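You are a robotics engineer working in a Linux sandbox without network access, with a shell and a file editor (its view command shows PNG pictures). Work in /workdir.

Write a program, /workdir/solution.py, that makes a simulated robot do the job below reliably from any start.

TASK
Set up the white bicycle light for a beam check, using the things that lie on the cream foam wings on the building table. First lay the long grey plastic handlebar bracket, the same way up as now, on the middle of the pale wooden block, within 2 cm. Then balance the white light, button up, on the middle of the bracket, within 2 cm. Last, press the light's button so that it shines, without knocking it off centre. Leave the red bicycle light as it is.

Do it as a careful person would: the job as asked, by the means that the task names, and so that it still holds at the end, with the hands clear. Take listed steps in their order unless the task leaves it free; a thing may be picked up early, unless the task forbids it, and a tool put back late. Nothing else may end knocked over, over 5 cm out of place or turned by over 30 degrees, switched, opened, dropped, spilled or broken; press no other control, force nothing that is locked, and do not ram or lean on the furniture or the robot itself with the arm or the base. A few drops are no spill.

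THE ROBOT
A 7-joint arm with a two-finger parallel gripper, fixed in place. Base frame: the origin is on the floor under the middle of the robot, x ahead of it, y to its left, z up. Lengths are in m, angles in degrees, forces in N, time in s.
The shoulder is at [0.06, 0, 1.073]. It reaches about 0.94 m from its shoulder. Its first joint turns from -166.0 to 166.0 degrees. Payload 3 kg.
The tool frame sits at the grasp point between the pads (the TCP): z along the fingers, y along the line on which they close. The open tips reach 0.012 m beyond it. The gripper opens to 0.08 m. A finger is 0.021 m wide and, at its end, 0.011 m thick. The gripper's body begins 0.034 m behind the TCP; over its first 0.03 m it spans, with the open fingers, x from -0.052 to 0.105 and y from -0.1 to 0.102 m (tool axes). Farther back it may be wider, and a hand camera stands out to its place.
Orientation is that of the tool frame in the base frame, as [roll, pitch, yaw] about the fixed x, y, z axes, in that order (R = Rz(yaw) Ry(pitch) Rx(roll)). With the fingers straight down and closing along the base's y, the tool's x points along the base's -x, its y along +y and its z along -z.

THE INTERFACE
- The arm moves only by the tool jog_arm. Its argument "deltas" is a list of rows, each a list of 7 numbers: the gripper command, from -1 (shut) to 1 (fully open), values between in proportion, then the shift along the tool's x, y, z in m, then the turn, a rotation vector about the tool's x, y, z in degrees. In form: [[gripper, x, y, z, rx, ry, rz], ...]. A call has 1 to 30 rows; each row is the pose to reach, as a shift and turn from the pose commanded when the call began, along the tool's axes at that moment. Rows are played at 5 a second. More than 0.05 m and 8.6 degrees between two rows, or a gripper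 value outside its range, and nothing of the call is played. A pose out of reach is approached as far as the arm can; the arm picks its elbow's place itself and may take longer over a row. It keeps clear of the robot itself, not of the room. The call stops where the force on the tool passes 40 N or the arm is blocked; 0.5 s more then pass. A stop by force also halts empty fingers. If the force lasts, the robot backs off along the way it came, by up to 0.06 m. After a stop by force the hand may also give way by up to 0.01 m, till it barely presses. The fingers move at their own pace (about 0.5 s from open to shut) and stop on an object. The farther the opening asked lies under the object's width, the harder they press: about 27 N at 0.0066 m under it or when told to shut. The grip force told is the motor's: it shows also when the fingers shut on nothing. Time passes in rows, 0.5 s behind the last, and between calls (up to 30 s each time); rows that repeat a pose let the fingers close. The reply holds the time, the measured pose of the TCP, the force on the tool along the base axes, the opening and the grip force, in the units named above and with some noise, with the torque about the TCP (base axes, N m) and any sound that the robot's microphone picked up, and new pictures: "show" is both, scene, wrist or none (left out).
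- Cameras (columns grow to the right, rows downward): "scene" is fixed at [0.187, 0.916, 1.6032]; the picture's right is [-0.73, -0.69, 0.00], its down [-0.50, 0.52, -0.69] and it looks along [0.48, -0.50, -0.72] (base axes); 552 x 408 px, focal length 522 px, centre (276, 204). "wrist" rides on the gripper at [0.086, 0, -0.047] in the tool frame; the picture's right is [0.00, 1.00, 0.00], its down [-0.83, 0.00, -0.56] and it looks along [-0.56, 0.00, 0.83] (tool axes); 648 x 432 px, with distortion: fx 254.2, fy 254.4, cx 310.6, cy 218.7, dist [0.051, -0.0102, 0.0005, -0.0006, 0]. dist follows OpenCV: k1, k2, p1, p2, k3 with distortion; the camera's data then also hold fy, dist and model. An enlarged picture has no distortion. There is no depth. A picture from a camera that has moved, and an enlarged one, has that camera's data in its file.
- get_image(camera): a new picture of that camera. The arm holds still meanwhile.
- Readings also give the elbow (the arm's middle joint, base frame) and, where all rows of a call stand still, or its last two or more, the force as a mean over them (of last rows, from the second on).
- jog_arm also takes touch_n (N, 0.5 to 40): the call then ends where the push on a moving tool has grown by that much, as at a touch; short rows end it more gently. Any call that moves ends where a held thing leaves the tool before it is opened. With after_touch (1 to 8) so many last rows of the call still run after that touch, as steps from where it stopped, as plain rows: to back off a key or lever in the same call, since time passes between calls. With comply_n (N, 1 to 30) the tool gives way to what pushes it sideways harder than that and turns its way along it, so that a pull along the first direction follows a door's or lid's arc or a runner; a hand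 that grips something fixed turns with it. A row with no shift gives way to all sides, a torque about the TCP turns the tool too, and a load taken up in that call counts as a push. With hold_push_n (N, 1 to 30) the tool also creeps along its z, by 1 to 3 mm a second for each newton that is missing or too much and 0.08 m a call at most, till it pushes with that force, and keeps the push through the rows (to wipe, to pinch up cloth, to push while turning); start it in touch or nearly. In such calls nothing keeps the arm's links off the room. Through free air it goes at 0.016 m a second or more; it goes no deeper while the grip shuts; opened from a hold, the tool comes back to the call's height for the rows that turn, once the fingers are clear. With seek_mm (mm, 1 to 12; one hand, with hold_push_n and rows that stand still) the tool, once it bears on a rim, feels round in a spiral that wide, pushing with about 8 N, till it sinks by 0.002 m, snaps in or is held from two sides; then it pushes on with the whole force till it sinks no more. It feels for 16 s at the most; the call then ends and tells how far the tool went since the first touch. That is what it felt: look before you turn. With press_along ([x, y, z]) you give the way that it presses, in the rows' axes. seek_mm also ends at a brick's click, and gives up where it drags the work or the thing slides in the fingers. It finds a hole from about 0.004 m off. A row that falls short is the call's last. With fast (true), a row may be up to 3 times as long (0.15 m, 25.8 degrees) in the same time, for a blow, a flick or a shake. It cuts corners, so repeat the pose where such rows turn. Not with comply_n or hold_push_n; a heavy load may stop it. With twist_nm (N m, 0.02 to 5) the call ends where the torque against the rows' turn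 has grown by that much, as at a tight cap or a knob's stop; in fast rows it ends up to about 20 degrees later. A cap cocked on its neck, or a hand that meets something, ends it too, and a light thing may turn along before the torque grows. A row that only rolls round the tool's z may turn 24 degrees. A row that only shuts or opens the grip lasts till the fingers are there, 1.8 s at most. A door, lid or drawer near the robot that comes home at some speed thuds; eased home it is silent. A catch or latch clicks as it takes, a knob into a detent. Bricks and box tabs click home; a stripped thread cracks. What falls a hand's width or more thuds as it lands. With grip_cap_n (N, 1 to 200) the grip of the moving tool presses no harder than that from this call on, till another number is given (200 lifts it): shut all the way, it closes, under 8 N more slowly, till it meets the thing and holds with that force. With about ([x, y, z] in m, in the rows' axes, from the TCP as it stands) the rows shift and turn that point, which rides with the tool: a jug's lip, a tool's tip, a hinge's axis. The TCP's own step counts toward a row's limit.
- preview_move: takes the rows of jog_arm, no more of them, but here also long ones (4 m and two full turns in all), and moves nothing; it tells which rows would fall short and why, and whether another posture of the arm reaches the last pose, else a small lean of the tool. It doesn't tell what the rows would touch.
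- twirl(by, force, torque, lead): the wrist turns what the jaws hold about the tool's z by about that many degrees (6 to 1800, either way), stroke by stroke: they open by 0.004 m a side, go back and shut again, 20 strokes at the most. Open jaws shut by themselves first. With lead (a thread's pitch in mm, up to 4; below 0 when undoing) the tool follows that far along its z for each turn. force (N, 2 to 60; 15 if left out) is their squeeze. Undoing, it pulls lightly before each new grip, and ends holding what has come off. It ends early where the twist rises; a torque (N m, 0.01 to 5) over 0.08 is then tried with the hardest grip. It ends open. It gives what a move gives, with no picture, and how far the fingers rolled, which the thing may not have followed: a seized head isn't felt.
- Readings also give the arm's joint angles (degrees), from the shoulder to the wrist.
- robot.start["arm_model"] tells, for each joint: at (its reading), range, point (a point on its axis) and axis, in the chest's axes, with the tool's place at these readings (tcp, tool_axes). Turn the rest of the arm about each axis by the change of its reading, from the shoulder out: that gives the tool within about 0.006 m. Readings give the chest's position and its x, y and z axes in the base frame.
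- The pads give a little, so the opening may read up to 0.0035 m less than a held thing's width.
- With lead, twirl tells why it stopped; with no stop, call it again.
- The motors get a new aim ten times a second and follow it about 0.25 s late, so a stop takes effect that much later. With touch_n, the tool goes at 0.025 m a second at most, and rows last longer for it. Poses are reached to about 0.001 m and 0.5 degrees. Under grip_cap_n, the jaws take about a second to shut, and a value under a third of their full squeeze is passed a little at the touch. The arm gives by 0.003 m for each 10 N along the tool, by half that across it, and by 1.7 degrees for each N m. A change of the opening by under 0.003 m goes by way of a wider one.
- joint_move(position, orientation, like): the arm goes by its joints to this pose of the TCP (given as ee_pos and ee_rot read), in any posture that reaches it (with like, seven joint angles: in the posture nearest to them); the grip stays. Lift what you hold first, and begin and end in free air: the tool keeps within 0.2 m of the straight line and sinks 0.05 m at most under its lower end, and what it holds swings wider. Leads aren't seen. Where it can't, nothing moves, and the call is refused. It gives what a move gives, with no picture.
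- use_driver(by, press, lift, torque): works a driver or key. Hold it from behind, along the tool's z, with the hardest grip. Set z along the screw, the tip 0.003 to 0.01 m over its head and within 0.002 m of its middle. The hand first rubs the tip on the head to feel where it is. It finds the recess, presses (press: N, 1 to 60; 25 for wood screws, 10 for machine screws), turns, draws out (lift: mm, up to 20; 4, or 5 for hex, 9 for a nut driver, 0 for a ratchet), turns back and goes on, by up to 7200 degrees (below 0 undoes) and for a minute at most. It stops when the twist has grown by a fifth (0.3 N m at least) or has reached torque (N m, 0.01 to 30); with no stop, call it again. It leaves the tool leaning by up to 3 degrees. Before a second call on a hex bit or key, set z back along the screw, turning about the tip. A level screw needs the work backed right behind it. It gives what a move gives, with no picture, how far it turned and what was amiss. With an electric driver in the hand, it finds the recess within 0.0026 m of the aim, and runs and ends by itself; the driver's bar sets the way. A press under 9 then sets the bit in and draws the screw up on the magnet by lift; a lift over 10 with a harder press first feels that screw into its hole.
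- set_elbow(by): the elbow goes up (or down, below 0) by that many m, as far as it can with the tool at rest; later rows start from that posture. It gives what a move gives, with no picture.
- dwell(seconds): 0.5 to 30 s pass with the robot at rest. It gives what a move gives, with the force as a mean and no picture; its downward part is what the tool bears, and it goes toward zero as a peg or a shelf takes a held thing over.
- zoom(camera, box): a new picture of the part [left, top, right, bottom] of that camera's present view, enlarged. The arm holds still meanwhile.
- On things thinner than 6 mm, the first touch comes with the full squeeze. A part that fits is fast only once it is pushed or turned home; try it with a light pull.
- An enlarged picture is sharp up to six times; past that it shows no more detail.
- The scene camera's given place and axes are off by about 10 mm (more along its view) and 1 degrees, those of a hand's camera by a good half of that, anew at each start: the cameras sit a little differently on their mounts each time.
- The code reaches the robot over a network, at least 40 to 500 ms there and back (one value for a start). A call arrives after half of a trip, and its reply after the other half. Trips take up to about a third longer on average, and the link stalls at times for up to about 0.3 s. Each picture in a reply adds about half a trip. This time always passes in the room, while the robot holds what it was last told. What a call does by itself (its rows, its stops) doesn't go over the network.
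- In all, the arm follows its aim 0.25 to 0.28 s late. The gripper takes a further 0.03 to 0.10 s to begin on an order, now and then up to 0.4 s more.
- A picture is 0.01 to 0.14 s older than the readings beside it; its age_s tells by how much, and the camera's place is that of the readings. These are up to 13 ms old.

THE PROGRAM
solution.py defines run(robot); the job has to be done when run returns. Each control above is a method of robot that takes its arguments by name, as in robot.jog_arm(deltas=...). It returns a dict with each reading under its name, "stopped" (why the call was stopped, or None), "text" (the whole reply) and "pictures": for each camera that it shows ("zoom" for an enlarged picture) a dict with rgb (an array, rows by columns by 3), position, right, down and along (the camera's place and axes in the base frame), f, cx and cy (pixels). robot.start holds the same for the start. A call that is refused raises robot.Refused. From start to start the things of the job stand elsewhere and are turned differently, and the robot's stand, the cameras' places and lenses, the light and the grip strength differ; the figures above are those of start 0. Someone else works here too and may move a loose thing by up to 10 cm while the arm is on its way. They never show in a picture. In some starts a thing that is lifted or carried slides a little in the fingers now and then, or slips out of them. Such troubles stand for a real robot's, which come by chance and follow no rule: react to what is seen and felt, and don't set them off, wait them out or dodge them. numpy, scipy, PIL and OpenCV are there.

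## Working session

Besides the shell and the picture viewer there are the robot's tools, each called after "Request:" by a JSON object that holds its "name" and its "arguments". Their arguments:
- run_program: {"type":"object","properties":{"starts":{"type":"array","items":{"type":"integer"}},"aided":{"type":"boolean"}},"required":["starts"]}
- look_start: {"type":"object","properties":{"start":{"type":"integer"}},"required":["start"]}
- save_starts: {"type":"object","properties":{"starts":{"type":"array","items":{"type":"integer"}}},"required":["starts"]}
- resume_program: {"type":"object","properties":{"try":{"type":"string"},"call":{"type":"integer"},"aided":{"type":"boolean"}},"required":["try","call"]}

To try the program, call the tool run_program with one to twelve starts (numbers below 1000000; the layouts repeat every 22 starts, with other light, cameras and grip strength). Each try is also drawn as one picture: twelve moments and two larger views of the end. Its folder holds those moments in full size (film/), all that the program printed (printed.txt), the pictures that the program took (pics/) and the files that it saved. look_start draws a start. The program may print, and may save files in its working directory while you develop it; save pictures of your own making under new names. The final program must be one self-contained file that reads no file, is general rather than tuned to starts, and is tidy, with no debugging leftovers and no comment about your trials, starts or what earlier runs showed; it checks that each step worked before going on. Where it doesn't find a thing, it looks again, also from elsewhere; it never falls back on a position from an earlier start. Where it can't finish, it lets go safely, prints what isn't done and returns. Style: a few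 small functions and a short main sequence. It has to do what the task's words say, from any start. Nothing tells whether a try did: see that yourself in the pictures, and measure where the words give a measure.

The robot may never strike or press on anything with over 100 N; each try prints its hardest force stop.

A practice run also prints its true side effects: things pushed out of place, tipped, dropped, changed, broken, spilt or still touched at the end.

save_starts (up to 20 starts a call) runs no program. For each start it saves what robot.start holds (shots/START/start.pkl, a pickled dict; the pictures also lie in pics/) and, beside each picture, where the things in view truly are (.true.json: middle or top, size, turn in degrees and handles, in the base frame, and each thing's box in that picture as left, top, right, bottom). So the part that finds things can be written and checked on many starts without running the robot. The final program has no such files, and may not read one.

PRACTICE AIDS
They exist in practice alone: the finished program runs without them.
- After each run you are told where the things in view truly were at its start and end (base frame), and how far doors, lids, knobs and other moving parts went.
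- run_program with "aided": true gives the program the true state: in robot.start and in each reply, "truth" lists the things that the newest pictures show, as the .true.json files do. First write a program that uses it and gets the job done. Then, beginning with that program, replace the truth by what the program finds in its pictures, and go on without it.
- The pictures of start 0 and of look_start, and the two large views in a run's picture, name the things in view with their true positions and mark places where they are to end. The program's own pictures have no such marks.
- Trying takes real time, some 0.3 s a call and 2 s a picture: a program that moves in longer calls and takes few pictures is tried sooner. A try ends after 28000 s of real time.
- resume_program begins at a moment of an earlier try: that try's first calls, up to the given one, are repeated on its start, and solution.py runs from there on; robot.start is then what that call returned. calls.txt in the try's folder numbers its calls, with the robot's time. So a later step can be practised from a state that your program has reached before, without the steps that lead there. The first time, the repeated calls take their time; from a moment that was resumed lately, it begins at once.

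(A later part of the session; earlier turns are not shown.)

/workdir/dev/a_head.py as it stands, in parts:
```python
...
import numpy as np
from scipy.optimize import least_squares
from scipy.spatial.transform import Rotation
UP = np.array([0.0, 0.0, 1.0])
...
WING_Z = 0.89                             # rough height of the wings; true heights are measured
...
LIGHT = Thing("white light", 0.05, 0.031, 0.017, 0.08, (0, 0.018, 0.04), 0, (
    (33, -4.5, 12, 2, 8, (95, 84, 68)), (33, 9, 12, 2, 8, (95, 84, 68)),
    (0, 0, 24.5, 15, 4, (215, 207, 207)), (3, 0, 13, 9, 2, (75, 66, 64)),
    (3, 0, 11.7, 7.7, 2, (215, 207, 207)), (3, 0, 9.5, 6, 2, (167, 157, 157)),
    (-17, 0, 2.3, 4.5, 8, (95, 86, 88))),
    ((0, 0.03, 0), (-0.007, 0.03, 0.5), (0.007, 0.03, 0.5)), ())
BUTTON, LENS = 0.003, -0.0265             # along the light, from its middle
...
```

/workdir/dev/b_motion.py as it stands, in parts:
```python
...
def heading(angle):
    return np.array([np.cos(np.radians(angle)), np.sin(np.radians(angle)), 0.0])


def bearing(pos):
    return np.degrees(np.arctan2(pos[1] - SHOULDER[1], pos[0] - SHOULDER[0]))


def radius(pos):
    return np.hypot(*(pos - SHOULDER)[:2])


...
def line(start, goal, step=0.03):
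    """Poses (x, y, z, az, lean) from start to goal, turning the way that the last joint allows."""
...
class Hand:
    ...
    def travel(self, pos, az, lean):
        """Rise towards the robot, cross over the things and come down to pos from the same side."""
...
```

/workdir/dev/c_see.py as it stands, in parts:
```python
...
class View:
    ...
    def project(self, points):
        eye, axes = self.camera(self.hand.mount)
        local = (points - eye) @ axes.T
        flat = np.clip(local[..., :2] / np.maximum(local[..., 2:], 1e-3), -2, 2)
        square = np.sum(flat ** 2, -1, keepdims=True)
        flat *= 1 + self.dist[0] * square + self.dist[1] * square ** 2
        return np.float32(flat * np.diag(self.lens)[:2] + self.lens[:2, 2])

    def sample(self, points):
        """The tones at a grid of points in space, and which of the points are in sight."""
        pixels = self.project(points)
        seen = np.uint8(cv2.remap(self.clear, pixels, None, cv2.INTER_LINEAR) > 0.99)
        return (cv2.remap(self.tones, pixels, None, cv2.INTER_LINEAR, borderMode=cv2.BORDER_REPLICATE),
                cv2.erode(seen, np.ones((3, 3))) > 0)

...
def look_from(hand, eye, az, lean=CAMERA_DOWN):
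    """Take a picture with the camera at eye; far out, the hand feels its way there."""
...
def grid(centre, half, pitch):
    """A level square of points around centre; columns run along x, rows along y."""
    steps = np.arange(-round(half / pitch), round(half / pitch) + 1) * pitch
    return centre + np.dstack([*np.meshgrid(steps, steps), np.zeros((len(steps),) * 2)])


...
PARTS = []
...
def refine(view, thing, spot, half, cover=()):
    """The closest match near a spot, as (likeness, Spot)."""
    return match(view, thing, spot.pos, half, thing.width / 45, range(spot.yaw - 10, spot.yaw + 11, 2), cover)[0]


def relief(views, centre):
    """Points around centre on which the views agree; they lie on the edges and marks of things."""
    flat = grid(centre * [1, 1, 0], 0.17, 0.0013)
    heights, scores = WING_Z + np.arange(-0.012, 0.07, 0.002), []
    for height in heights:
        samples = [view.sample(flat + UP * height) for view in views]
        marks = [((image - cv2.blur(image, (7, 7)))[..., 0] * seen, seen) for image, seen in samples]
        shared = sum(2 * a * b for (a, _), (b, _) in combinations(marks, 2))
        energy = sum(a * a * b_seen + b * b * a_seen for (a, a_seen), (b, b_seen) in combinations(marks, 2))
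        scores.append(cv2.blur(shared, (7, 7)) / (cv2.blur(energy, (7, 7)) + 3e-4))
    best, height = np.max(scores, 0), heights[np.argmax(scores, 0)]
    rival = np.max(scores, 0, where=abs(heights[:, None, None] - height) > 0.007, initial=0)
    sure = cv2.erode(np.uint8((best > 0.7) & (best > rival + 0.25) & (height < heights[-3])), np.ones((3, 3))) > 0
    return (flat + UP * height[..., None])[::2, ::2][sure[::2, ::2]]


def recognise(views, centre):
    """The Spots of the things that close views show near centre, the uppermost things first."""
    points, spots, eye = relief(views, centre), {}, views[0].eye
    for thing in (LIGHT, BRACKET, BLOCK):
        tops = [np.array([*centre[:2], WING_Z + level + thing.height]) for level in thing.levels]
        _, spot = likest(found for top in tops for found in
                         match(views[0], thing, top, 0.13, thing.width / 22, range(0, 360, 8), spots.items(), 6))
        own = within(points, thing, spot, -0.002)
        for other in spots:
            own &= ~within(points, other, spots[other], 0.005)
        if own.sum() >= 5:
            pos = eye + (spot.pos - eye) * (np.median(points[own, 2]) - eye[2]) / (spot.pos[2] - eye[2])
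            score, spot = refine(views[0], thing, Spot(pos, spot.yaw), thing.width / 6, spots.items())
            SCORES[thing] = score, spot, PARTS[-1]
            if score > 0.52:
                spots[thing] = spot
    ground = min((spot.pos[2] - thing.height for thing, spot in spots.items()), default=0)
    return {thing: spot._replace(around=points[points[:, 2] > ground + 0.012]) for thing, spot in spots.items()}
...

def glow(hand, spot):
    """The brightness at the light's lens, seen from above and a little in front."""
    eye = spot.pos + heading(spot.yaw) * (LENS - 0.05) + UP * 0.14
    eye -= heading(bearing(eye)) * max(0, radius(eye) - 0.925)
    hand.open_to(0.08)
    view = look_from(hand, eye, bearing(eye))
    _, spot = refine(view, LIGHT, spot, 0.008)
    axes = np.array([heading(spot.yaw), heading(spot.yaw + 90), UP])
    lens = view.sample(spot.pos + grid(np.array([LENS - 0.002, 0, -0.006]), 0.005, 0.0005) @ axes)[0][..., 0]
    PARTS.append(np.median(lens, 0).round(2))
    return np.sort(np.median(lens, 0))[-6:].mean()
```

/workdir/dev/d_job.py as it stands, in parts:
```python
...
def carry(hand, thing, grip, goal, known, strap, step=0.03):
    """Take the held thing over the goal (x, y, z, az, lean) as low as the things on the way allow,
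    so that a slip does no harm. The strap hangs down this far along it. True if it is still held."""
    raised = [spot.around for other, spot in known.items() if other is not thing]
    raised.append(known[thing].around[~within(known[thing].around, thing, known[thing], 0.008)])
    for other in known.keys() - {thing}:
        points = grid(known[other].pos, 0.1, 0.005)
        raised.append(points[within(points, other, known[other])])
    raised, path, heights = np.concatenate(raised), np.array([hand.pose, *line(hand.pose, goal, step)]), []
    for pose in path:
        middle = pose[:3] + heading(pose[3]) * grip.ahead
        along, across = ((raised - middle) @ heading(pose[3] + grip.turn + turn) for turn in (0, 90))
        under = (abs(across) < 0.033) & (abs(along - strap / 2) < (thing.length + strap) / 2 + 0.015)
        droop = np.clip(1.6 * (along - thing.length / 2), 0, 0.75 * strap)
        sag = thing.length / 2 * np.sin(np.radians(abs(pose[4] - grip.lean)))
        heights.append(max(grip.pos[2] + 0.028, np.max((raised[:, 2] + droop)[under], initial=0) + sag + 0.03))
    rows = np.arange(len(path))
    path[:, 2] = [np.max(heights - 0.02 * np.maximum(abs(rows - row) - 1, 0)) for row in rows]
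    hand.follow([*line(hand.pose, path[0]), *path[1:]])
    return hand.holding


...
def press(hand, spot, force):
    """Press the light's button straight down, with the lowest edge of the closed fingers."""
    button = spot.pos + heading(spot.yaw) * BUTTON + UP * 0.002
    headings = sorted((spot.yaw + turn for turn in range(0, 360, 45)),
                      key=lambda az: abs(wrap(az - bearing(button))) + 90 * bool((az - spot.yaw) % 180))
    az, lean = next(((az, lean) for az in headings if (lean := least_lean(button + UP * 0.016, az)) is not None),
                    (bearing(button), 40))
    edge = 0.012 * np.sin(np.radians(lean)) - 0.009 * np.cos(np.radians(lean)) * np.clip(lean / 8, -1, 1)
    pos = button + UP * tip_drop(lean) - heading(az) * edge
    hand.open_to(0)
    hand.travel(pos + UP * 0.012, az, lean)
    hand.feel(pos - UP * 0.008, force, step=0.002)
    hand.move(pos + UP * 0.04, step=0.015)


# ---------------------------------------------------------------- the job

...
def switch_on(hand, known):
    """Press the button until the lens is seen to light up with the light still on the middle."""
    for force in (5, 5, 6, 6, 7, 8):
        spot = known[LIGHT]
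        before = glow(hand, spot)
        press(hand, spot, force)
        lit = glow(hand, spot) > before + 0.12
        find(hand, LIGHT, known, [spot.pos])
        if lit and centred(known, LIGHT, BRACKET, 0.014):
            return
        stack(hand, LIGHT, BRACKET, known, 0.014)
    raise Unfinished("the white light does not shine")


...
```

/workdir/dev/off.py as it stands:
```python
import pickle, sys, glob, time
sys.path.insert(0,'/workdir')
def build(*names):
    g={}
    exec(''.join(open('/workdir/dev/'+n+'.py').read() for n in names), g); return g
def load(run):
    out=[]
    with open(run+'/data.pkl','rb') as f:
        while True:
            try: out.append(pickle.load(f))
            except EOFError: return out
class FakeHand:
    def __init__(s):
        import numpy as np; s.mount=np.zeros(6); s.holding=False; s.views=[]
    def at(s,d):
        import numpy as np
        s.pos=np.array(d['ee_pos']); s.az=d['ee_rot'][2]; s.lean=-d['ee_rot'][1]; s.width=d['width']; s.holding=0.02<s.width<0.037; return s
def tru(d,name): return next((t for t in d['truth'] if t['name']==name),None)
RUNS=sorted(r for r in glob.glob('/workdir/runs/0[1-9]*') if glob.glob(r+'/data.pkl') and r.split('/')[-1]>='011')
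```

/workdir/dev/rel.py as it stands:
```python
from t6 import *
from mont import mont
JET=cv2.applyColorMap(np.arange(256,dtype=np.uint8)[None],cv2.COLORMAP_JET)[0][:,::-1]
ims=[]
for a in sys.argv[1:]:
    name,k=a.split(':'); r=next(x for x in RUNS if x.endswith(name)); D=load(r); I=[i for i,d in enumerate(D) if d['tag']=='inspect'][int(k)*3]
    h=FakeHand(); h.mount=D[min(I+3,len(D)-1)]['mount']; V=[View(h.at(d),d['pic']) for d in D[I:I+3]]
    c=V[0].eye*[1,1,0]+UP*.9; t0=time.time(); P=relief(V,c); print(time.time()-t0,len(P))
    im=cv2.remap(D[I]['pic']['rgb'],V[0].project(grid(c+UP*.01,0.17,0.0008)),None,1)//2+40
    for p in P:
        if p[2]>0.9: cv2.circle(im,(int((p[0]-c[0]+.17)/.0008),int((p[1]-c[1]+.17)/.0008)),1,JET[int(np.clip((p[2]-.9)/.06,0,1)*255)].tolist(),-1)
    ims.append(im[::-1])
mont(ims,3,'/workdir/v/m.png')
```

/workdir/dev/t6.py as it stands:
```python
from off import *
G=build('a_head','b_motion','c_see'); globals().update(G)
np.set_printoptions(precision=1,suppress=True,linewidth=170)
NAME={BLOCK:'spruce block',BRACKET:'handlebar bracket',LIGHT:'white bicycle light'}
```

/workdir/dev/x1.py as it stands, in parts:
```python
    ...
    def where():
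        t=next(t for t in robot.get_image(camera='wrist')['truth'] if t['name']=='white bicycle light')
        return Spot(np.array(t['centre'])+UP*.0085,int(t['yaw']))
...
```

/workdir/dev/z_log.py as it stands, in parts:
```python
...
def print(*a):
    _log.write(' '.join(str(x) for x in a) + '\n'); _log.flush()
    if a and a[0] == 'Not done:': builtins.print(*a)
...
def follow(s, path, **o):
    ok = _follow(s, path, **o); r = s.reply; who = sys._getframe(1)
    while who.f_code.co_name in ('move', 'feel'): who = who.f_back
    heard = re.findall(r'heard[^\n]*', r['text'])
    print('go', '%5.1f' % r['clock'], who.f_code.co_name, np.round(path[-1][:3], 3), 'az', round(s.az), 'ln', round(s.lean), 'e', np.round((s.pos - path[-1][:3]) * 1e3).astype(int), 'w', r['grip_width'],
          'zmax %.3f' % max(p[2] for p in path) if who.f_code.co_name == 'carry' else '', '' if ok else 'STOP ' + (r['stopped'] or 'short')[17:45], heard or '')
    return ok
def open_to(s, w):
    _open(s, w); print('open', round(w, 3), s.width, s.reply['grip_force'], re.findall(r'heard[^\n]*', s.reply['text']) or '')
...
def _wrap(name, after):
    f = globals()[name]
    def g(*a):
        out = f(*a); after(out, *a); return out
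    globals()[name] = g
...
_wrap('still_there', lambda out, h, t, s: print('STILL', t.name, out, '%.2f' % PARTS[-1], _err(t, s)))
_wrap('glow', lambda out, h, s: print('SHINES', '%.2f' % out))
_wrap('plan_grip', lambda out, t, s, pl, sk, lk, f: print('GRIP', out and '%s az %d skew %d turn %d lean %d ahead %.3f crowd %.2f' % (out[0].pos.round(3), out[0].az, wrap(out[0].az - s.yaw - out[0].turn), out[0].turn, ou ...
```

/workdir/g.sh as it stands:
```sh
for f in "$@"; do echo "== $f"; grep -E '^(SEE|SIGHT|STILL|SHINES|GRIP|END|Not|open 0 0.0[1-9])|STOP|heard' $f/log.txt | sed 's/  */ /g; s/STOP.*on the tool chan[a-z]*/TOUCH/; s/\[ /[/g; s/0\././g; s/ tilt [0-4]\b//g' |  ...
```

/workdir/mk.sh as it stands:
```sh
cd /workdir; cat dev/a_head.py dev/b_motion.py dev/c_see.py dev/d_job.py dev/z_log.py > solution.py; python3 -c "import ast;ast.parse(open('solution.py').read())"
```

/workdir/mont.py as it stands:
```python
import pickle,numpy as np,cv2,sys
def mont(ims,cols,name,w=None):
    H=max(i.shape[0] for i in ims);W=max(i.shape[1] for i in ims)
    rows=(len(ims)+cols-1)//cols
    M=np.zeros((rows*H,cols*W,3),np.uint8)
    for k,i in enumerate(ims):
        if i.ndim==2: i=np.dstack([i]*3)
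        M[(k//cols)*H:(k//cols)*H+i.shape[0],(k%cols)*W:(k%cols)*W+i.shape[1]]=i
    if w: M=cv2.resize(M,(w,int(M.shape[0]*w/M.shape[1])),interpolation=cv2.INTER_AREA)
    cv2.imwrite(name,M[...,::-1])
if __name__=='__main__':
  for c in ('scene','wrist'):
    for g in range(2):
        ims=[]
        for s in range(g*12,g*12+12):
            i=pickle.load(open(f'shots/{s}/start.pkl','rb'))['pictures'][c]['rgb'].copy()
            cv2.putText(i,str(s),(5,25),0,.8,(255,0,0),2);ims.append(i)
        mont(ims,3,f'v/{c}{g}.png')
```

Request:
{"name": "resume_program", "arguments": {"try": "016_start7", "call": 97, "aided": true}}

```text
start 7: the program ran to its end; ended at 500 s after 150 calls; force stops 0; side effects: none; picture: runs/021_start7/film.png
truly, at the start (base frame, m): handlebar bracket middle [0.493, 0.682, 0.9], turned -90.0 degrees; spruce block middle [0.807, 0.468, 0.897], turned 93.0 degrees; white bicycle light middle [0.522, 0.329, 0.903], turned 164.0 degrees; white light button middle [0.519, 0.331, 0.912], slid to -0.0 (shut 0.0, open 0.001); blue battery pack middle [0.393, 0.329, 0.915], turned -96.0 degrees; balance lead middle [0.302, 0.324, 0.911], turned to -0.1 degrees (shut -80.0, open 80.0); black battery lead middle [0.317, 0.331, 0.898], turned to -0.3 degrees (shut -70.0, open 70.0); rubber strap middle [0.471, 0.348, 0.896], turned to 0.2 degrees (shut -85.0, open 85.0); red battery lead middle [0.314, 0.345, 0.9], turned to -0.5 degrees (shut -70.0, open 70.0); black battery lead middle [0.279, 0.366, 0.902], turned to 0.0 degrees (shut -80.0, open 80.0)
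truly, at the end (base frame, m): handlebar bracket middle [0.808, 0.471, 0.917], turned -153.0 degrees; spruce block middle [0.807, 0.468, 0.897], turned 93.0 degrees; white bicycle light middle [0.814, 0.477, 0.935], turned -153.0 degrees; white light button middle [0.812, 0.476, 0.945], slid to -0.0 (shut 0.0, open 0.001); rubber strap middle [0.764, 0.455, 0.932], turned to -4.4 degrees (shut -85.0, open 85.0); rubber strap middle [0.827, 0.631, 0.896], turned to 0.2 degrees (shut -85.0, open 85.0); red light button middle [0.775, 0.65, 0.91], slid to -0.0 (shut 0.0, open 0.001); red bicycle light middle [0.772, 0.65, 0.9], turned 0.0 degrees; white battery pack middle [0.444, 0.49, 0.904], turned -88.0 degrees; foam wing middle [0.389, 0.432, 0.884], turned -90.0 degrees; metal servo middle [0.8, 0.875, 1.076], turned -78.0 degrees; fibreboard building board middle [0.473, 0.555, 0.874], turned -90.0 degrees; blue battery pack middle [0.403, 0.607, 0.914], turned -94.0 degrees; brushless motor middle [1.014, 0.843, 1.066], turned -70.0 degrees; motor bell middle [1.014, 0.843, 1.078], turned to -0.0 degrees (shut 0.0, open 360.0); foam wing middle [0.385, 0.688, 0.883], turned -90.0 degrees
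truly, parts that move: white light button slides from 0 (shut) to 1 (open) mm: -0 at the start, -0 to 0.9 on the way, -0 at the end; balance lead turns from -80 (shut) to 80 (open) degrees: -0.1 at the start, -2.8 to -0.1 on the way, -2.8 at the end; black battery lead turns from -70 (shut) to 70 (open) degrees: -0.3 at the start, -0.6 to -0.3 on the way, -0.6 at the end; rubber strap turns from -85 (shut) to 85 (open) degrees: 0.2 at the start, 0.2 to 0.2 on the way, 0.2 at the end; red battery lead turns from -70 (shut) to 70 (open) degrees: -0.5 at the start, -0.5 to -0.5 on the way, -0.5 at the end; black battery lead turns from -80 (shut) to 80 (open) degrees: 0 at the start, 0 to 0 on the way, 0 at the end; rubber strap turns from -85 (shut) to 85 (open) degrees: 49.9 at the start, 49.9 to 49.9 on the way, 49.9 at the end; rubber strap turns from -85 (shut) to 85 (open) degrees: 0.2 at the start, 0.2 to 0.2 on the way, 0.2 at the end
(array([0.806 , 0.47  , 0.9445]), -154) 5.29
a 5 [0.806 0.47  0.944] ['heard: click, click'] [] 0.9687 [0.0, 0.8, 0.5]  5.29
a 5 [0.806 0.47  0.944] ['heard: click, click'] [] 0.9687 [0.3, 0.7, -0.2]  5.26
a 5 [0.807 0.471 0.944] ['heard: click, click'] [] 0.9686 [0.2, 0.1, 0.3]  5.46
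a 3 [0.807 0.472 0.944] ['heard: click, click'] [] 0.9798 [0.4, -0.5, 0.1]  5.42
a 3 [0.808 0.472 0.944] ['heard: click'] [] 0.9793 [0.1, 0.2, -0.3]  5.25
a 2 [0.808 0.472 0.944] ['heard: click'] [] 0.9794 [-0.4, -0.5, -0.4]  5.42
a 2 [0.808 0.473 0.944] ['heard: click'] [] 0.9803 [-0.4, 0.1, 0.6]  5.25
a 8 [0.809 0.473 0.944] ['heard: click'] [] 0.9747 [0.5, 0.2, 0.2]  5.4
a 8 [0.81  0.474 0.944] ['heard: click'] [] 0.9744 [0.1, 0.3, -0.5]  5.3
b 3 [0.811 0.474 0.944] ['heard: click, click'] [] 0.9602 [-0.2, -1.2, 1.4]  5.24
b 3 [0.812 0.475 0.944] ['heard: click'] [] 0.9604 [-0.2, 0.9, 2.1]  5.46
b 5 [0.813 0.475 0.944] ['heard: click, click'] [] 0.9604 [0.4, -0.7, 1.9]  5.41
b 5 [0.814 0.476 0.944] ['heard: click, click'] [] 0.9605 [0.0, -0.4, 1.8]  5.42
```

```bash
cd /workdir; ls runs/021_start7/pics | head -5; ls runs/021_start7/pics | wc -l; python3 - <<'E'
import glob,cv2,numpy as np
from mont import mont
F=sorted(glob.glob('runs/021_start7/pics/*wrist.png'))[-28:][1::2]
ims=[]
for f in F[:8]:
    i=cv2.imread(f)[...,::-1]; c=i[200:300,270:350]; ims.append(cv2.resize(c,None,fx=4,fy=4,interpolation=cv2.INTER_NEAREST)); print(f[-14:],i[225:250,310].mean(1).astype(int))
mont(ims,4,'v/m.png')
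E
```

```text
121_wrist.json
121_wrist.png
123_wrist.json
123_wrist.png
129_wrist.json
58
/129_wrist.png [140 137 137 137 135 133 133 133 134 130 128 115  69  58  49 124 175 159
 162 161 183 174 196 205 207]
/142_wrist.png [147 146 143 139 136 137 137 135 133 129 125 121 108  67  58  41  47 170
 172 174 167 166 195 186 204]
/154_wrist.png [132 130 128 126 125 124 121 117 117 107  68  45  40  31  43 129 178 146
 152 158 180 168 187 200 203]
/166_wrist.png [133 131 130 128 126 123 120 119 116  97  60  43  62 246 247 197 167 170
 164 164 199 177 196 201 201]
/179_wrist.png [129 124 123 118 116 110  83  49  43  39  80 216 247 193 146 145 157 172
 184 187 197 200 200 200 200]
/191_wrist.png [129 127 125 120 119 114 112 111  71  44  38  35  23  76 155 158 159 157
 180 175 191 198 198 200 201]
/203_wrist.png [126 124 121 116 114 108  87  51  39  38  80 210 243 215 151 151 161 161
 172 178 192 197 199 197 198]
/215_wrist.png [119 113 110 108 106  51  36  34  33  34  89 157 136 143 155 184 168 191
 195 196 196 197 200 205 101]
```

View /workdir/v/m.png

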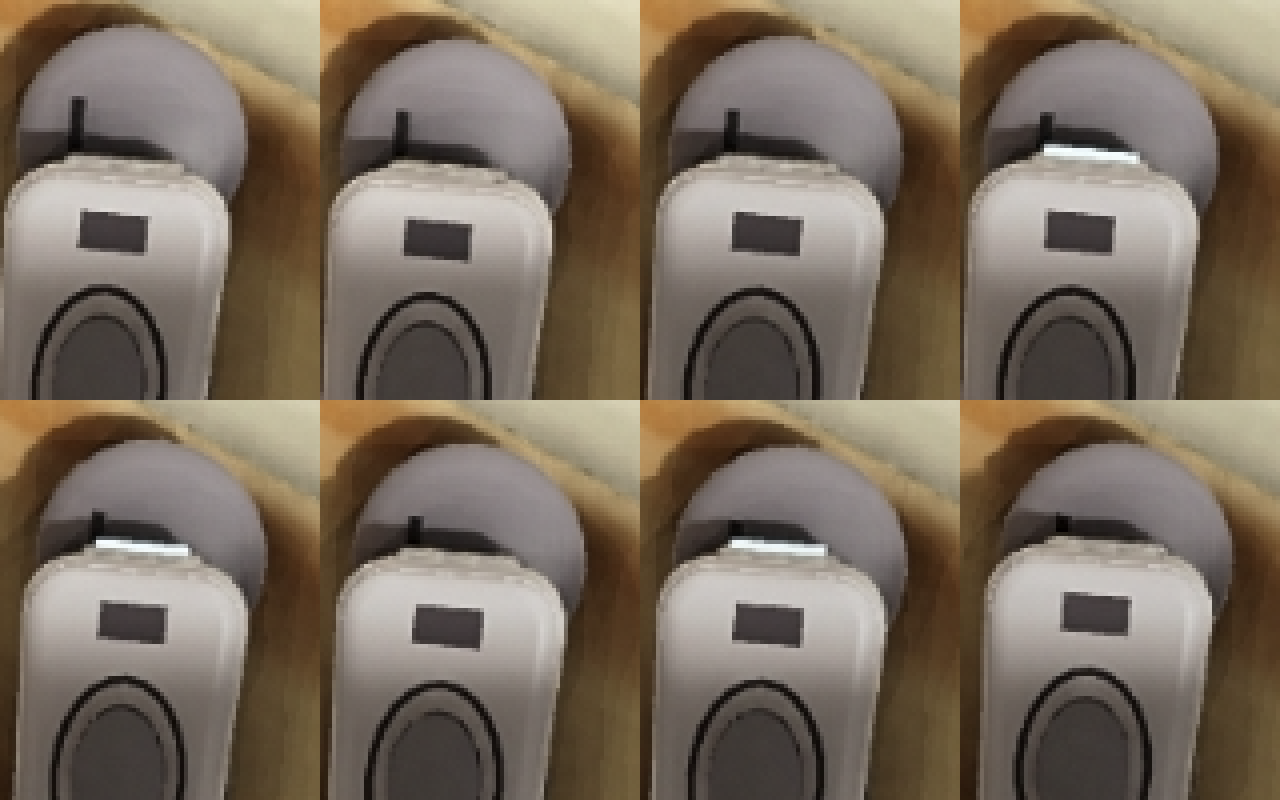

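```bash
cd /workdir/dev; python3 - <<'E'
s=open('c_see.py').read()
a=s.index('def glow')
s=s[:a]+'''def lens_profile(hand, spot):
    """The brightness across the light's lens, along its length, in an enlarged view from in front."""
    eye = spot.pos + heading(spot.yaw) * (LENS - 0.04) + UP * 0.14
    eye -= heading(bearing(eye)) * max(0, radius(eye) - 0.925)
    hand.open_to(0.08)
    middle = np.clip(look_from(hand, eye, bearing(eye)).project(spot.pos), 80, 350)
    box = np.int32([*middle - 80, *middle + 80]).tolist()
    view = View(hand, hand.robot.zoom(camera="wrist", box=box)["pictures"]["zoom"])
    _, spot = refine(view, LIGHT, spot, 0.008)
    axes = np.array([heading(spot.yaw), heading(spot.yaw + 90), UP])
    points = spot.pos + grid(np.array([LENS - 0.002, 0, -0.006]), 0.005, 0.00025) @ axes
    return np.median(view.sample(points)[0][..., 0], 0)


def lit_up(before, after):
    """Whether a strip at the lens is now brighter than anything near it was before."""
    PARTS.append(np.sort(after - maximum_filter1d(before, 7))[-2])
    return PARTS[-1] > 0.15
'''
open('c_see.py','w').write(s)
s=open('a_head.py').read()
s=s.replace("from scipy.optimize","from scipy.ndimage import maximum_filter1d\nfrom scipy.optimize")
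open('a_head.py','w').write(s)
s=open('d_job.py').read()
s=s.replace("before = glow(hand, spot)","before = lens_profile(hand, spot)").replace("lit = glow(hand, spot) > before + 0.12","lit = lit_up(before, lens_profile(hand, spot))")
s=s.replace("for force in (5, 5, 6, 6, 7, 8):","for force in (2.5, 2.5, 3, 4, 8, 3, 4, 8):")
a=s.index("    hand.travel(pos + UP * 0.012, az, lean)"); b=s.index("# ---------------------------------------------------------------- the job")
s=s[:a]+'''    if hand.travel(pos + UP * 0.012, az, lean):
        down = line(hand.pose, [*(pos - UP * 0.009), az, lean], 0.001)
        hand.follow([*down, *line(down[-1], [*(pos + UP * 0.02), az, lean], 0.015)], touch_n=force, after_touch=3)


'''+s[b:]
s=s.replace("np.max((raised[:, 2] + droop)[under], initial=0)","np.sort(np.where(under, raised[:, 2] + droop, 0))[-4]")
open('d_job.py','w').write(s)
s=open('z_log.py').read()
s=s.replace("_wrap('glow', lambda out, h, s: print('SHINES', '%.2f' % out))","_wrap('lit_up', lambda out, b, a: print('SHINES', out, '%.2f back %.2f max %.2f %.2f' % (PARTS[-1], np.sort(b - maximum_filter1d(a, 7))[-2], b.max(), a.max())))")
s=s.replace("'w', r['grip_width'],","'w', r['grip_width'], r['grip_force'],")
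s+='''
_View = View
class View(_View):
    def __init__(s, hand, picture):
        _View.__init__(s, hand, picture)
        if sys._getframe(1).f_code.co_name == 'lens_profile':
            with open('zoom.pkl', 'ab') as f: pickle.dump(picture, f)
'''
open('z_log.py','w').write(s)
E
cd ..; sh mk.sh
```

```text
(no output)
```

Request:
{"name": "run_program", "arguments": {"starts": [19], "aided": true}}

```text
start 19: the program ran to its end; ended at 400 s after 217 calls; force stops 0; side effects: front light tipped; front light was dropped, not set down; picture: runs/022_start19/film.png
truly, at the start (base frame, m): handlebar bracket middle [0.766, -0.566, 0.897], turned 180.0 degrees; spruce block middle [0.427, -0.789, 0.899], turned -103.0 degrees; white bicycle light middle [0.467, -0.454, 0.896], turned -139.0 degrees; white light button middle [0.466, -0.456, 0.906], slid to -0.0 (shut 0.0, open 0.001); rubber strap middle [0.424, -0.487, 0.893], turned to 0.2 degrees (shut -85.0, open 85.0); blue battery pack middle [0.329, -0.293, 0.915], turned 174.0 degrees; foam wing middle [0.432, -0.289, 0.884], turned 180.0 degrees; white battery pack middle [0.489, -0.344, 0.904], turned -178.0 degrees; black battery lead middle [0.479, -0.263, 0.892], turned to -0.4 degrees (shut -70.0, open 70.0); red battery lead middle [0.484, -0.259, 0.893], turned to -0.6 degrees (shut -70.0, open 70.0); red battery lead middle [0.345, -0.214, 0.9], turned to -0.5 degrees (shut -70.0, open 70.0); black battery lead middle [0.331, -0.217, 0.898], turned to -0.3 degrees (shut -70.0, open 70.0); balance lead middle [0.324, -0.202, 0.911], turned to -0.1 degrees (shut -80.0, open 80.0); balance lead middle [0.485, -0.227, 0.9], turned to -0.9 degrees (shut -80.0,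 open 80.0); black battery lead middle [0.366, -0.179, 0.902], turned to 0.0 degrees (shut -80.0, open 80.0); black battery lead middle [0.475, -0.209, 0.89], turned to 0.0 degrees (shut -80.0, open 80.0)
truly, at the end (base frame, m): handlebar bracket middle [0.432, -0.793, 0.919], turned 109.0 degrees; spruce block middle [0.427, -0.789, 0.899], turned -103.0 degrees; white bicycle light middle [0.529, -0.561, 0.899], turned -152.0 degrees; white light button middle [0.531, -0.571, 0.899], slid to -0.0 (shut 0.0, open 0.001); silver battery pack marked 7 middle [0.488, -0.06, 0.903], turned -178.0 degrees; striped battery pack middle [0.509, 0.102, 0.902], turned -180.0 degrees; silver battery pack marked 2 middle [0.608, -0.062, 0.91], turned -175.0 degrees; silver battery pack marked 5 middle [0.336, -0.022, 0.91], turned 178.0 degrees; black battery lead middle [0.471, -0.14, 0.906], turned to -0.5 degrees (shut -70.0, open 70.0); balance lead middle [0.482, -0.15, 0.914], turned to -0.3 degrees (shut -80.0, open 80.0); striped battery pack middle [0.622, 0.118, 0.91], turned -177.0 degrees; red battery lead middle [0.475, -0.141, 0.899], turned to -0.4 degrees (shut -70.0, open 70.0); red battery lead middle [0.339, -0.105, 0.922], turned to -0.6 degrees (shut -70.0, open 70.0); black battery lead middle [0.496, 0.192, 0.902], turned to -0.9 degrees (shut -70.0, open 70.0); silver battery pack middle [0.338, 0.126, 0.91], turned 180.0 degrees; red battery lead middle [0.503, 0.196, 0.9], turned to -1.3 degrees (shut -70.0, open 70.0)
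truly, parts that move: white light button slides from 0 (shut) to 1 (open) mm: -0 at the start, -0 to -0 on the way, -0 at the end; rubber strap turns from -85 (shut) to 85 (open) degrees: 0.2 at the start, 0.2 to 14.3 on the way, 14.3 at the end; black battery lead turns from -70 (shut) to 70 (open) degrees: -0.4 at the start, -0.5 to -0.4 on the way, -0.5 at the end; red battery lead turns from -70 (shut) to 70 (open) degrees: -0.6 at the start, -1 to -0.6 on the way, -1 at the end; red battery lead turns from -70 (shut) to 70 (open) degrees: -0.5 at the start, -0.6 to -0.5 on the way, -0.6 at the end; black battery lead turns from -70 (shut) to 70 (open) degrees: -0.3 at the start, -0.6 to -0.3 on the way, -0.6 at the end; balance lead turns from -80 (shut) to 80 (open) degrees: -0.1 at the start, -0.4 to -0.1 on the way, -0.4 at the end; balance lead turns from -80 (shut) to 80 (open) degrees: -0.9 at the start, -1.4 to -0.9 on the way, -1.4 at the end
Not done: the white light is not to be seen the right way up
```

```bash
cd /workdir; sh g.sh runs/022*| head -24; grep -A12 'STILL white' runs/022_start19/log.txt | cut -c1-150 | head -30;  grep -E 'carry|lower' runs/022_start19/log.txt | cut -c1-150
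```

```text
== runs/022_start19
SIGHT wooden block .87 [.429 -.786] .52 [.324 -.278] .49 [.519 -.283]
SEE woode 74/65 [.429 -.788 .908] 256 err [2 1 0] -1
SIGHT white light .72 [.471 -.452] .47 [.411 -.725] .42 [.384 -.84 ]
SEE white 83/80 [.469 -.453 .904] 220 err [2 1 0] -1 | (woode 45/19)
SIGHT bracket .75 [.765 -.565] .54 [.623 -.288] .54 [.63 -.72]
SEE brack 81/85 [.768 -.565 .906] 180 err [2 1 1] 0
GRIP [.761 -.565 .906] az 339 skew -21 turn 180 lean 35 ahead .007 crowd .00 liked 24
STILL bracket True .74 err [2 1 1] 0
open 0 .0274 45.1 
STILL wooden block True .79 err [2 1 0] -1
go 135.0 lower [.427 -.782 .919] az -70 ln 36 e [1 0 11] w .0273 44.6 TOUCH 
SEE brack 89/91 [.433 -.792 .928] 108 err [1 1 1] -1 | woode 75/63 [.429 -.788 .91 ] 256 err [2 1 2] -1
GRIP [.469 -.453 .905] az 400 skew 0 turn 180 lean 25 ahead .000 crowd .00 liked 26
STILL white light False .08 err [-9 68 1] 41
SEE white 78/74 [.48 -.519 .904] 180 err [2 2 1] 1
SEE white 86/70 [.48 -.519 .902] 178 err [2 2 -1] -1
GRIP [.48 -.519 .903] az 178 skew 0 turn 0 lean 25 ahead .000 crowd .00 liked 26
STILL white light True .83 err [2 2 -1] -1
open 0 .029 44.6 
go 216.5 carry [.416 -.739 1.018] az -158 ln 25 e [49 172 -51] w .0 33.7 zmax 1.020 STOP the held thing left the too 
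SEE 
SEE (brack 43/32)
SIGHT white light .45 [.386 -.839] .44 [.499 -.375]
STILL white light False 0.08 err [-9 68  1] 41 tilt 3
go 164.4 travel [ 0.47  -0.453  1.   ] az 40 ln 25 e [0 1 0] w 0.0481 0.1   
go 172.1 travel [ 0.429 -0.408  0.979] az -48 ln 34 e [ 0 -1  0] w 0.0481 0.0   
go 173.8 inspect [ 0.369 -0.411  0.979] az -48 ln 34 e [1 0 1] w 0.0481 0.0   
go 177.6 inspect [ 0.47  -0.453  0.979] az -48 ln 34 e [-1  0  0] w 0.0481 0.1   
go 179.3 inspect [ 0.438 -0.349  0.979] az -48 ln 34 e [ 1 -1  2] w 0.0481 0.1   
SEE white 78/74 [ 0.48  -0.519  0.904] 180 err [2 2 1] 1 tilt 3
go 186.3 travel [ 0.438 -0.35   1.   ] az -48 ln 34 e [-1  1 -1] w 0.0481 0.1   
go 190.3 travel [ 0.443 -0.473  0.979] az -51 ln 34 e [-2  2  0] w 0.0481 0.0   
go 191.8 inspect [ 0.381 -0.47   0.98 ] az -51 ln 34 e [ 2 -1 -1] w 0.0481 0.1   
go 193.5 inspect [ 0.479 -0.518  0.98 ] az -51 ln 34 e [ 0  1 -2] w 0.0481 0.2   
go 195.3 inspect [ 0.452 -0.412  0.98 ] az -51 ln 34 e [0 0 1] w 0.0481 0.0   
SEE white 86/70 [ 0.48  -0.519  0.902] 178 err [ 2  2 -1] -1 tilt 3
--
STILL white light True 0.83 err [ 2  2 -1] -1 tilt 3
go 211.0 take [ 0.48  -0.519  0.931] az 178 ln 25 e [-1  0  0] w 0.0481 0.1   
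go 213.0 take [ 0.48  -0.519  0.903] az 178 ln 25 e [ 0  0 -1] w 0.0481 0.1   
open 0 0.029 44.6 
go 216.5 carry [ 0.416 -0.739  1.018] az -158 ln 25 e [ 49 172 -51] w 0.0 33.7 zmax 1.020 STOP  the held thing left the too 
go 217.7 travel [ 0.465 -0.567  1.   ] az -158 ln 25 e [ 2  0 -1] w 0.0 33.6   
go 222.3 travel [ 0.43  -0.518  0.977] az -54 ln 34 e [-1  1  0] w 0.0 33.6   
go 223.6 inspect [ 0.369 -0.513  0.978] az -54 ln 34 e [-1  0 -2] w 0.0 33.3   
go 225.3 inspect [ 0.464 -0.566  0.978] az -54 ln 34 e [2 0 0] w 0.0 34.0   
go 227.1 inspect [ 0.444 -0.459  0.978] az -54 ln 34 e [-1 -1  2] w 0.0 34.0   
SEE 
go 234.0 travel [ 0.443 -0.46   1.   ] az -55 ln 34 e [1 0 0] w 0.0 33.8   
go 236.3 travel [ 0.442 -0.472  0.977] az -51 ln 34 e [0 0 0] w 0.0 34.0   
go 129.6 carry [ 0.408 -0.73   0.942] az -70 ln 35 e [-1  2 -2] w 0.0274 44.9 zmax 0.980  
go 133.1 carry [ 0.427 -0.782  0.942] az -70 ln 35 e [ 0 -1  1] w 0.0273 44.1 zmax 0.942  
go 135.0 lower [ 0.427 -0.782  0.919] az -70 ln 36 e [ 1  0 11] w 0.0273 44.6  STOP  the force on the tool chang 
go 216.5 carry [ 0.416 -0.739  1.018] az -158 ln 25 e [ 49 172 -51] w 0.0 33.7 zmax 1.020 STOP  the held thing left the too 
```

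View /workdir/runs/022_start19/film.png

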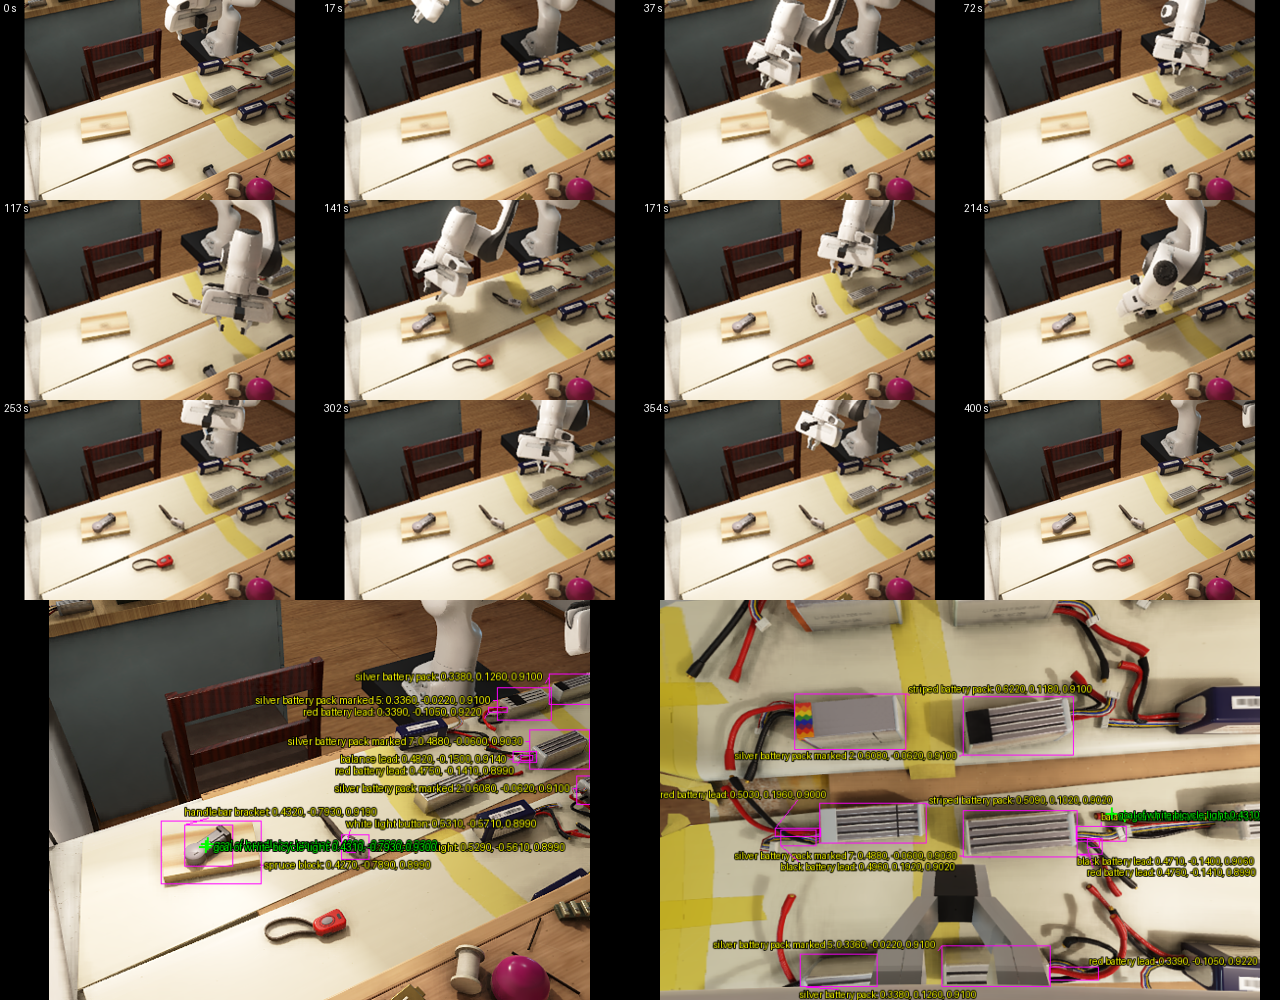

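```bash
cd /workdir/dev; python3 - <<'E'
s=open('c_see.py').read()
a=s.index("def relief"); b=s.index("def recognise")
s=s[:a]+'''def relief(views, centre):
    """Points around centre on which the views agree; they lie on the edges and marks of things."""
    eye = views[0].eye
    rays = (grid(np.array([*centre[:2], WING_Z]), 0.18, 0.0014) - eye) / (WING_Z - eye[2])
    heights, scores = WING_Z + np.arange(-0.024, 0.07, 0.002), []
    for height in heights:
        samples = [view.sample(eye + rays * (height - eye[2])) for view in views]
        marks = [((image - cv2.blur(image, (7, 7)))[..., 0] * seen, seen) for image, seen in samples]
        shared = sum(2 * a * b for (a, _), (b, _) in combinations(marks, 2))
        energy = sum(a * a * b_seen + b * b * a_seen for (a, a_seen), (b, b_seen) in combinations(marks, 2))
        scores.append(cv2.blur(shared, (7, 7)) / (cv2.blur(energy, (7, 7)) + 3e-4))
    best, height = np.max(scores, 0), heights[np.argmax(scores, 0)]
    rival = np.max(scores, 0, where=abs(heights[:, None, None] - height) > 0.007, initial=0)
    sure = cv2.erode(np.uint8((best > 0.7) & (best > rival + 0.2) & (height < heights[-3])), np.ones((3, 3))) > 0
    return (eye + rays * (height[..., None] - eye[2]))[::2, ::2][sure[::2, ::2]]


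'''+s[b:]
open('c_see.py','w').write(s)
s=open('rel.py').read()
s=s.replace("I=[i for i,d in enumerate(D) if d['tag']=='inspect'][int(k)*3]","I,n=groups(D)[int(k)]").replace("D[I:I+3]","D[I:I+n]").replace("I+3","I+n")
open('rel.py','w').write(s)
open('off.py','a').write('''
def groups(D):
    import numpy as np
    out=[]; i=0
    while i<len(D):
        if D[i]['tag']=='inspect':
            n=3
            if i+3<len(D) and D[i+3]['tag']=='inspect' and D[i+3]['clock']-D[i+2]['clock']<3: n=4
            out.append((i,n)); i+=n
        else: i+=1
    return out
''')
E
python3 rel.py 019_start6:0 019_start6:3 019_start12:1 022_start19:0 022_start19:2 022_start19:3 022_start19:1 022_start19:5 022_start19:6
```

```text
3.1703319549560547 1705
3.425428867340088 1359
3.5770785808563232 2103
3.4105942249298096 1372
2.9846303462982178 1747
2.8463528156280518 1294
4.0884318351745605 2558
4.6150102615356445 1861
4.1988489627838135 2020
```

View /workdir/v/m.png

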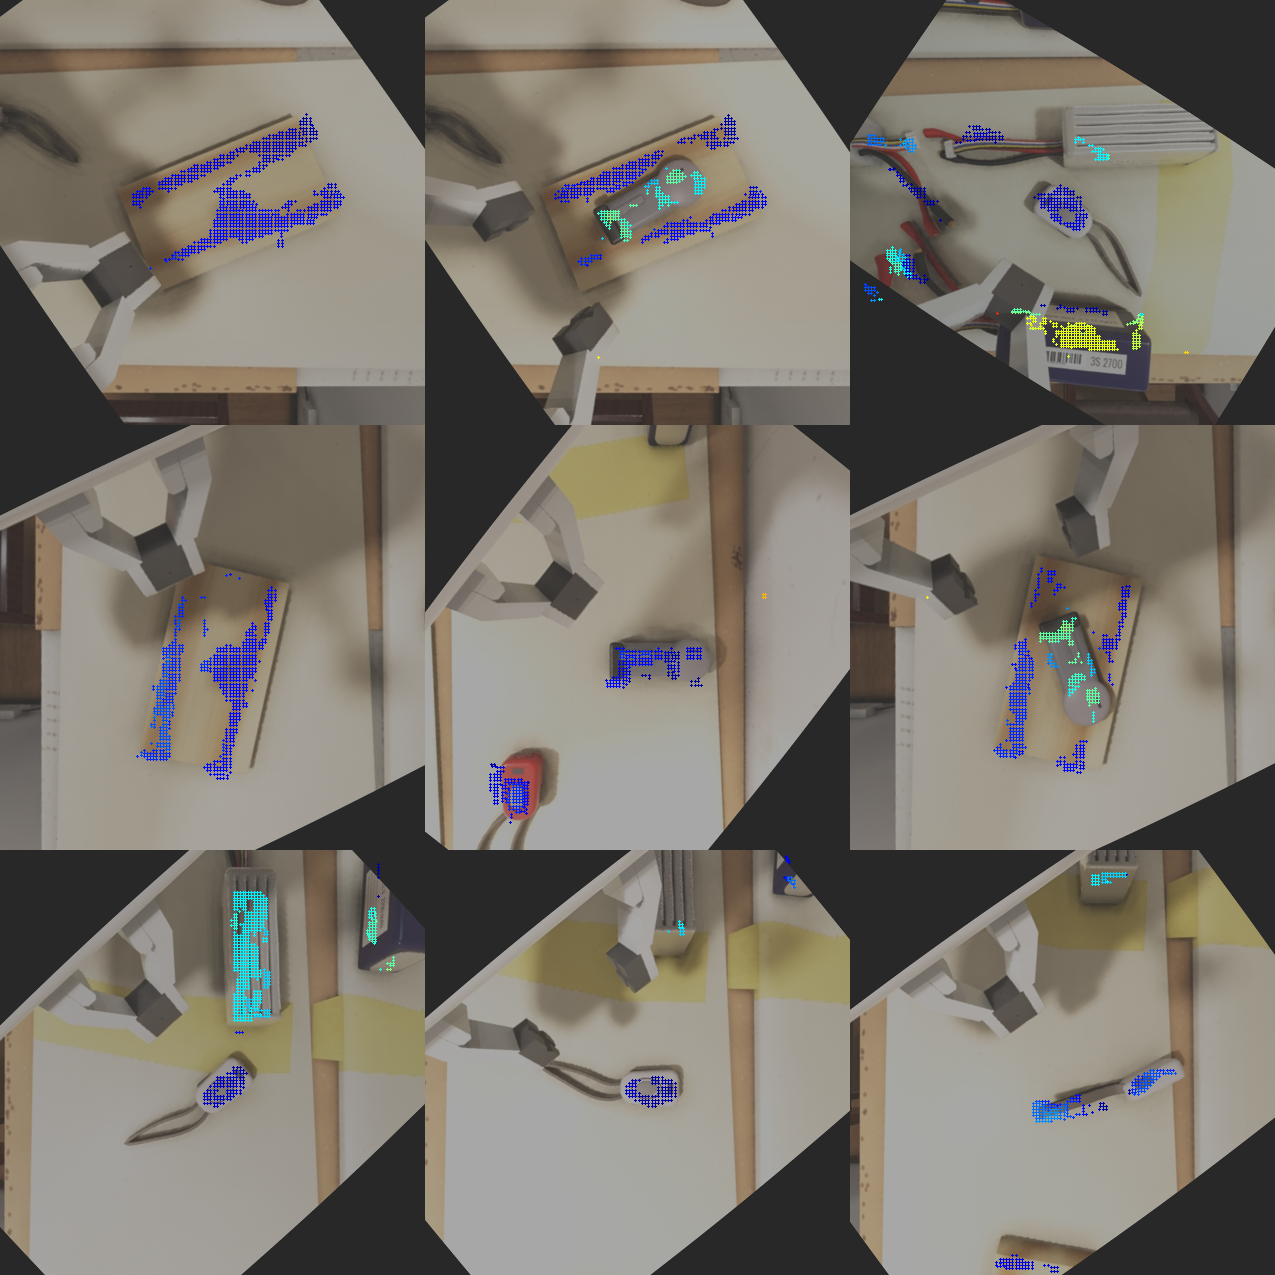

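```bash
cd /workdir/dev; cat > t19.py <<'E'
from t6 import *
from mont import mont
D=load('/workdir/runs/022_start19'); h=FakeHand(); ims=[]
for g in groups(D)[6:8]:
  for d in D[g[0]:g[0]+g[1]]:
    t=tru(d,NAME[LIGHT]); h.mount=d['mount']; v=View(h.at(d),d['pic']); 
    p=v.project(np.array(t['centre'])).astype(int)
    ims.append(cv2.resize(cv2.getRectSubPix(d['pic']['rgb'],(200,200),(int(p[0]),int(p[1])+25)),None,fx=1.6,fy=1.6,interpolation=cv2.INTER_CUBIC))
print([x for x in d['truth'] if 'light' in x['name'] or 'strap' in x['name']])
mont(ims,4,'/workdir/v/m.png')
E
python3 t19.py
```

```text
[{'name': 'white bicycle light', 'centre': [0.529, -0.561, 0.899], 'size': [0.05, 0.031, 0.017], 'yaw': -152.0, 'tilt': 91, 'foot_top_z': [0.883, 0.915]}, {'name': 'white light button', 'centre': [0.531, -0.571, 0.899], 'handles': [[0.532, -0.572, 0.899]], 'moves': 'slides', 'axis': [-0.47, 0.88, 0.02], 'now': -0.0, 'shut_open': [0.0, 0.001]}, {'name': 'rubber strap', 'centre': [0.476, -0.575, 0.902], 'moves': 'turns', 'axis': [0.0, 0.03, -1.0], 'pivot': [0.508, -0.568, 0.899], 'now': 14.3, 'shut_open': [-85.0, 85.0]}]
```

View /workdir/v/m.png

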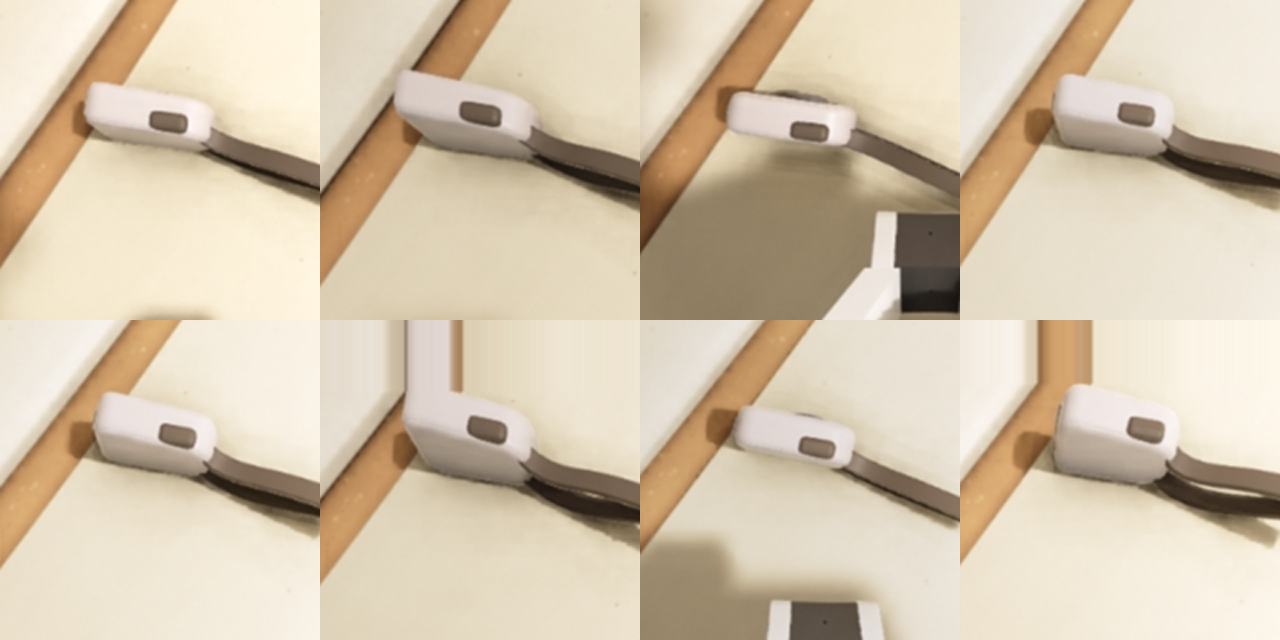

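```bash
cd /workdir; sh mk.sh; cat > g.sh <<'E'
for f in "$@"; do echo "== $f"; grep -E '^(SEE|STILL.*False|SHINES|GRIP|END|Not|open 0 0.0[1-9][0-9]* [0-9]\.)|STOP|heard|zmax (1|0.9[89])' $f/log.txt | grep -vE 'lower.* (8|9|10|11|12|13)\] w' | sed 's/  */ /g; s/STOP.*on the tool chan[a-z]*/TOUCH/; s/\[ /[/g; s/\b0\././g; s/ tilt [0-5]\b//g; s/ | ([a-z]* [0-9/-]*)//g; s/ crowd .00//' | cut -c1-170; done
E
```

```text
(no output)
```

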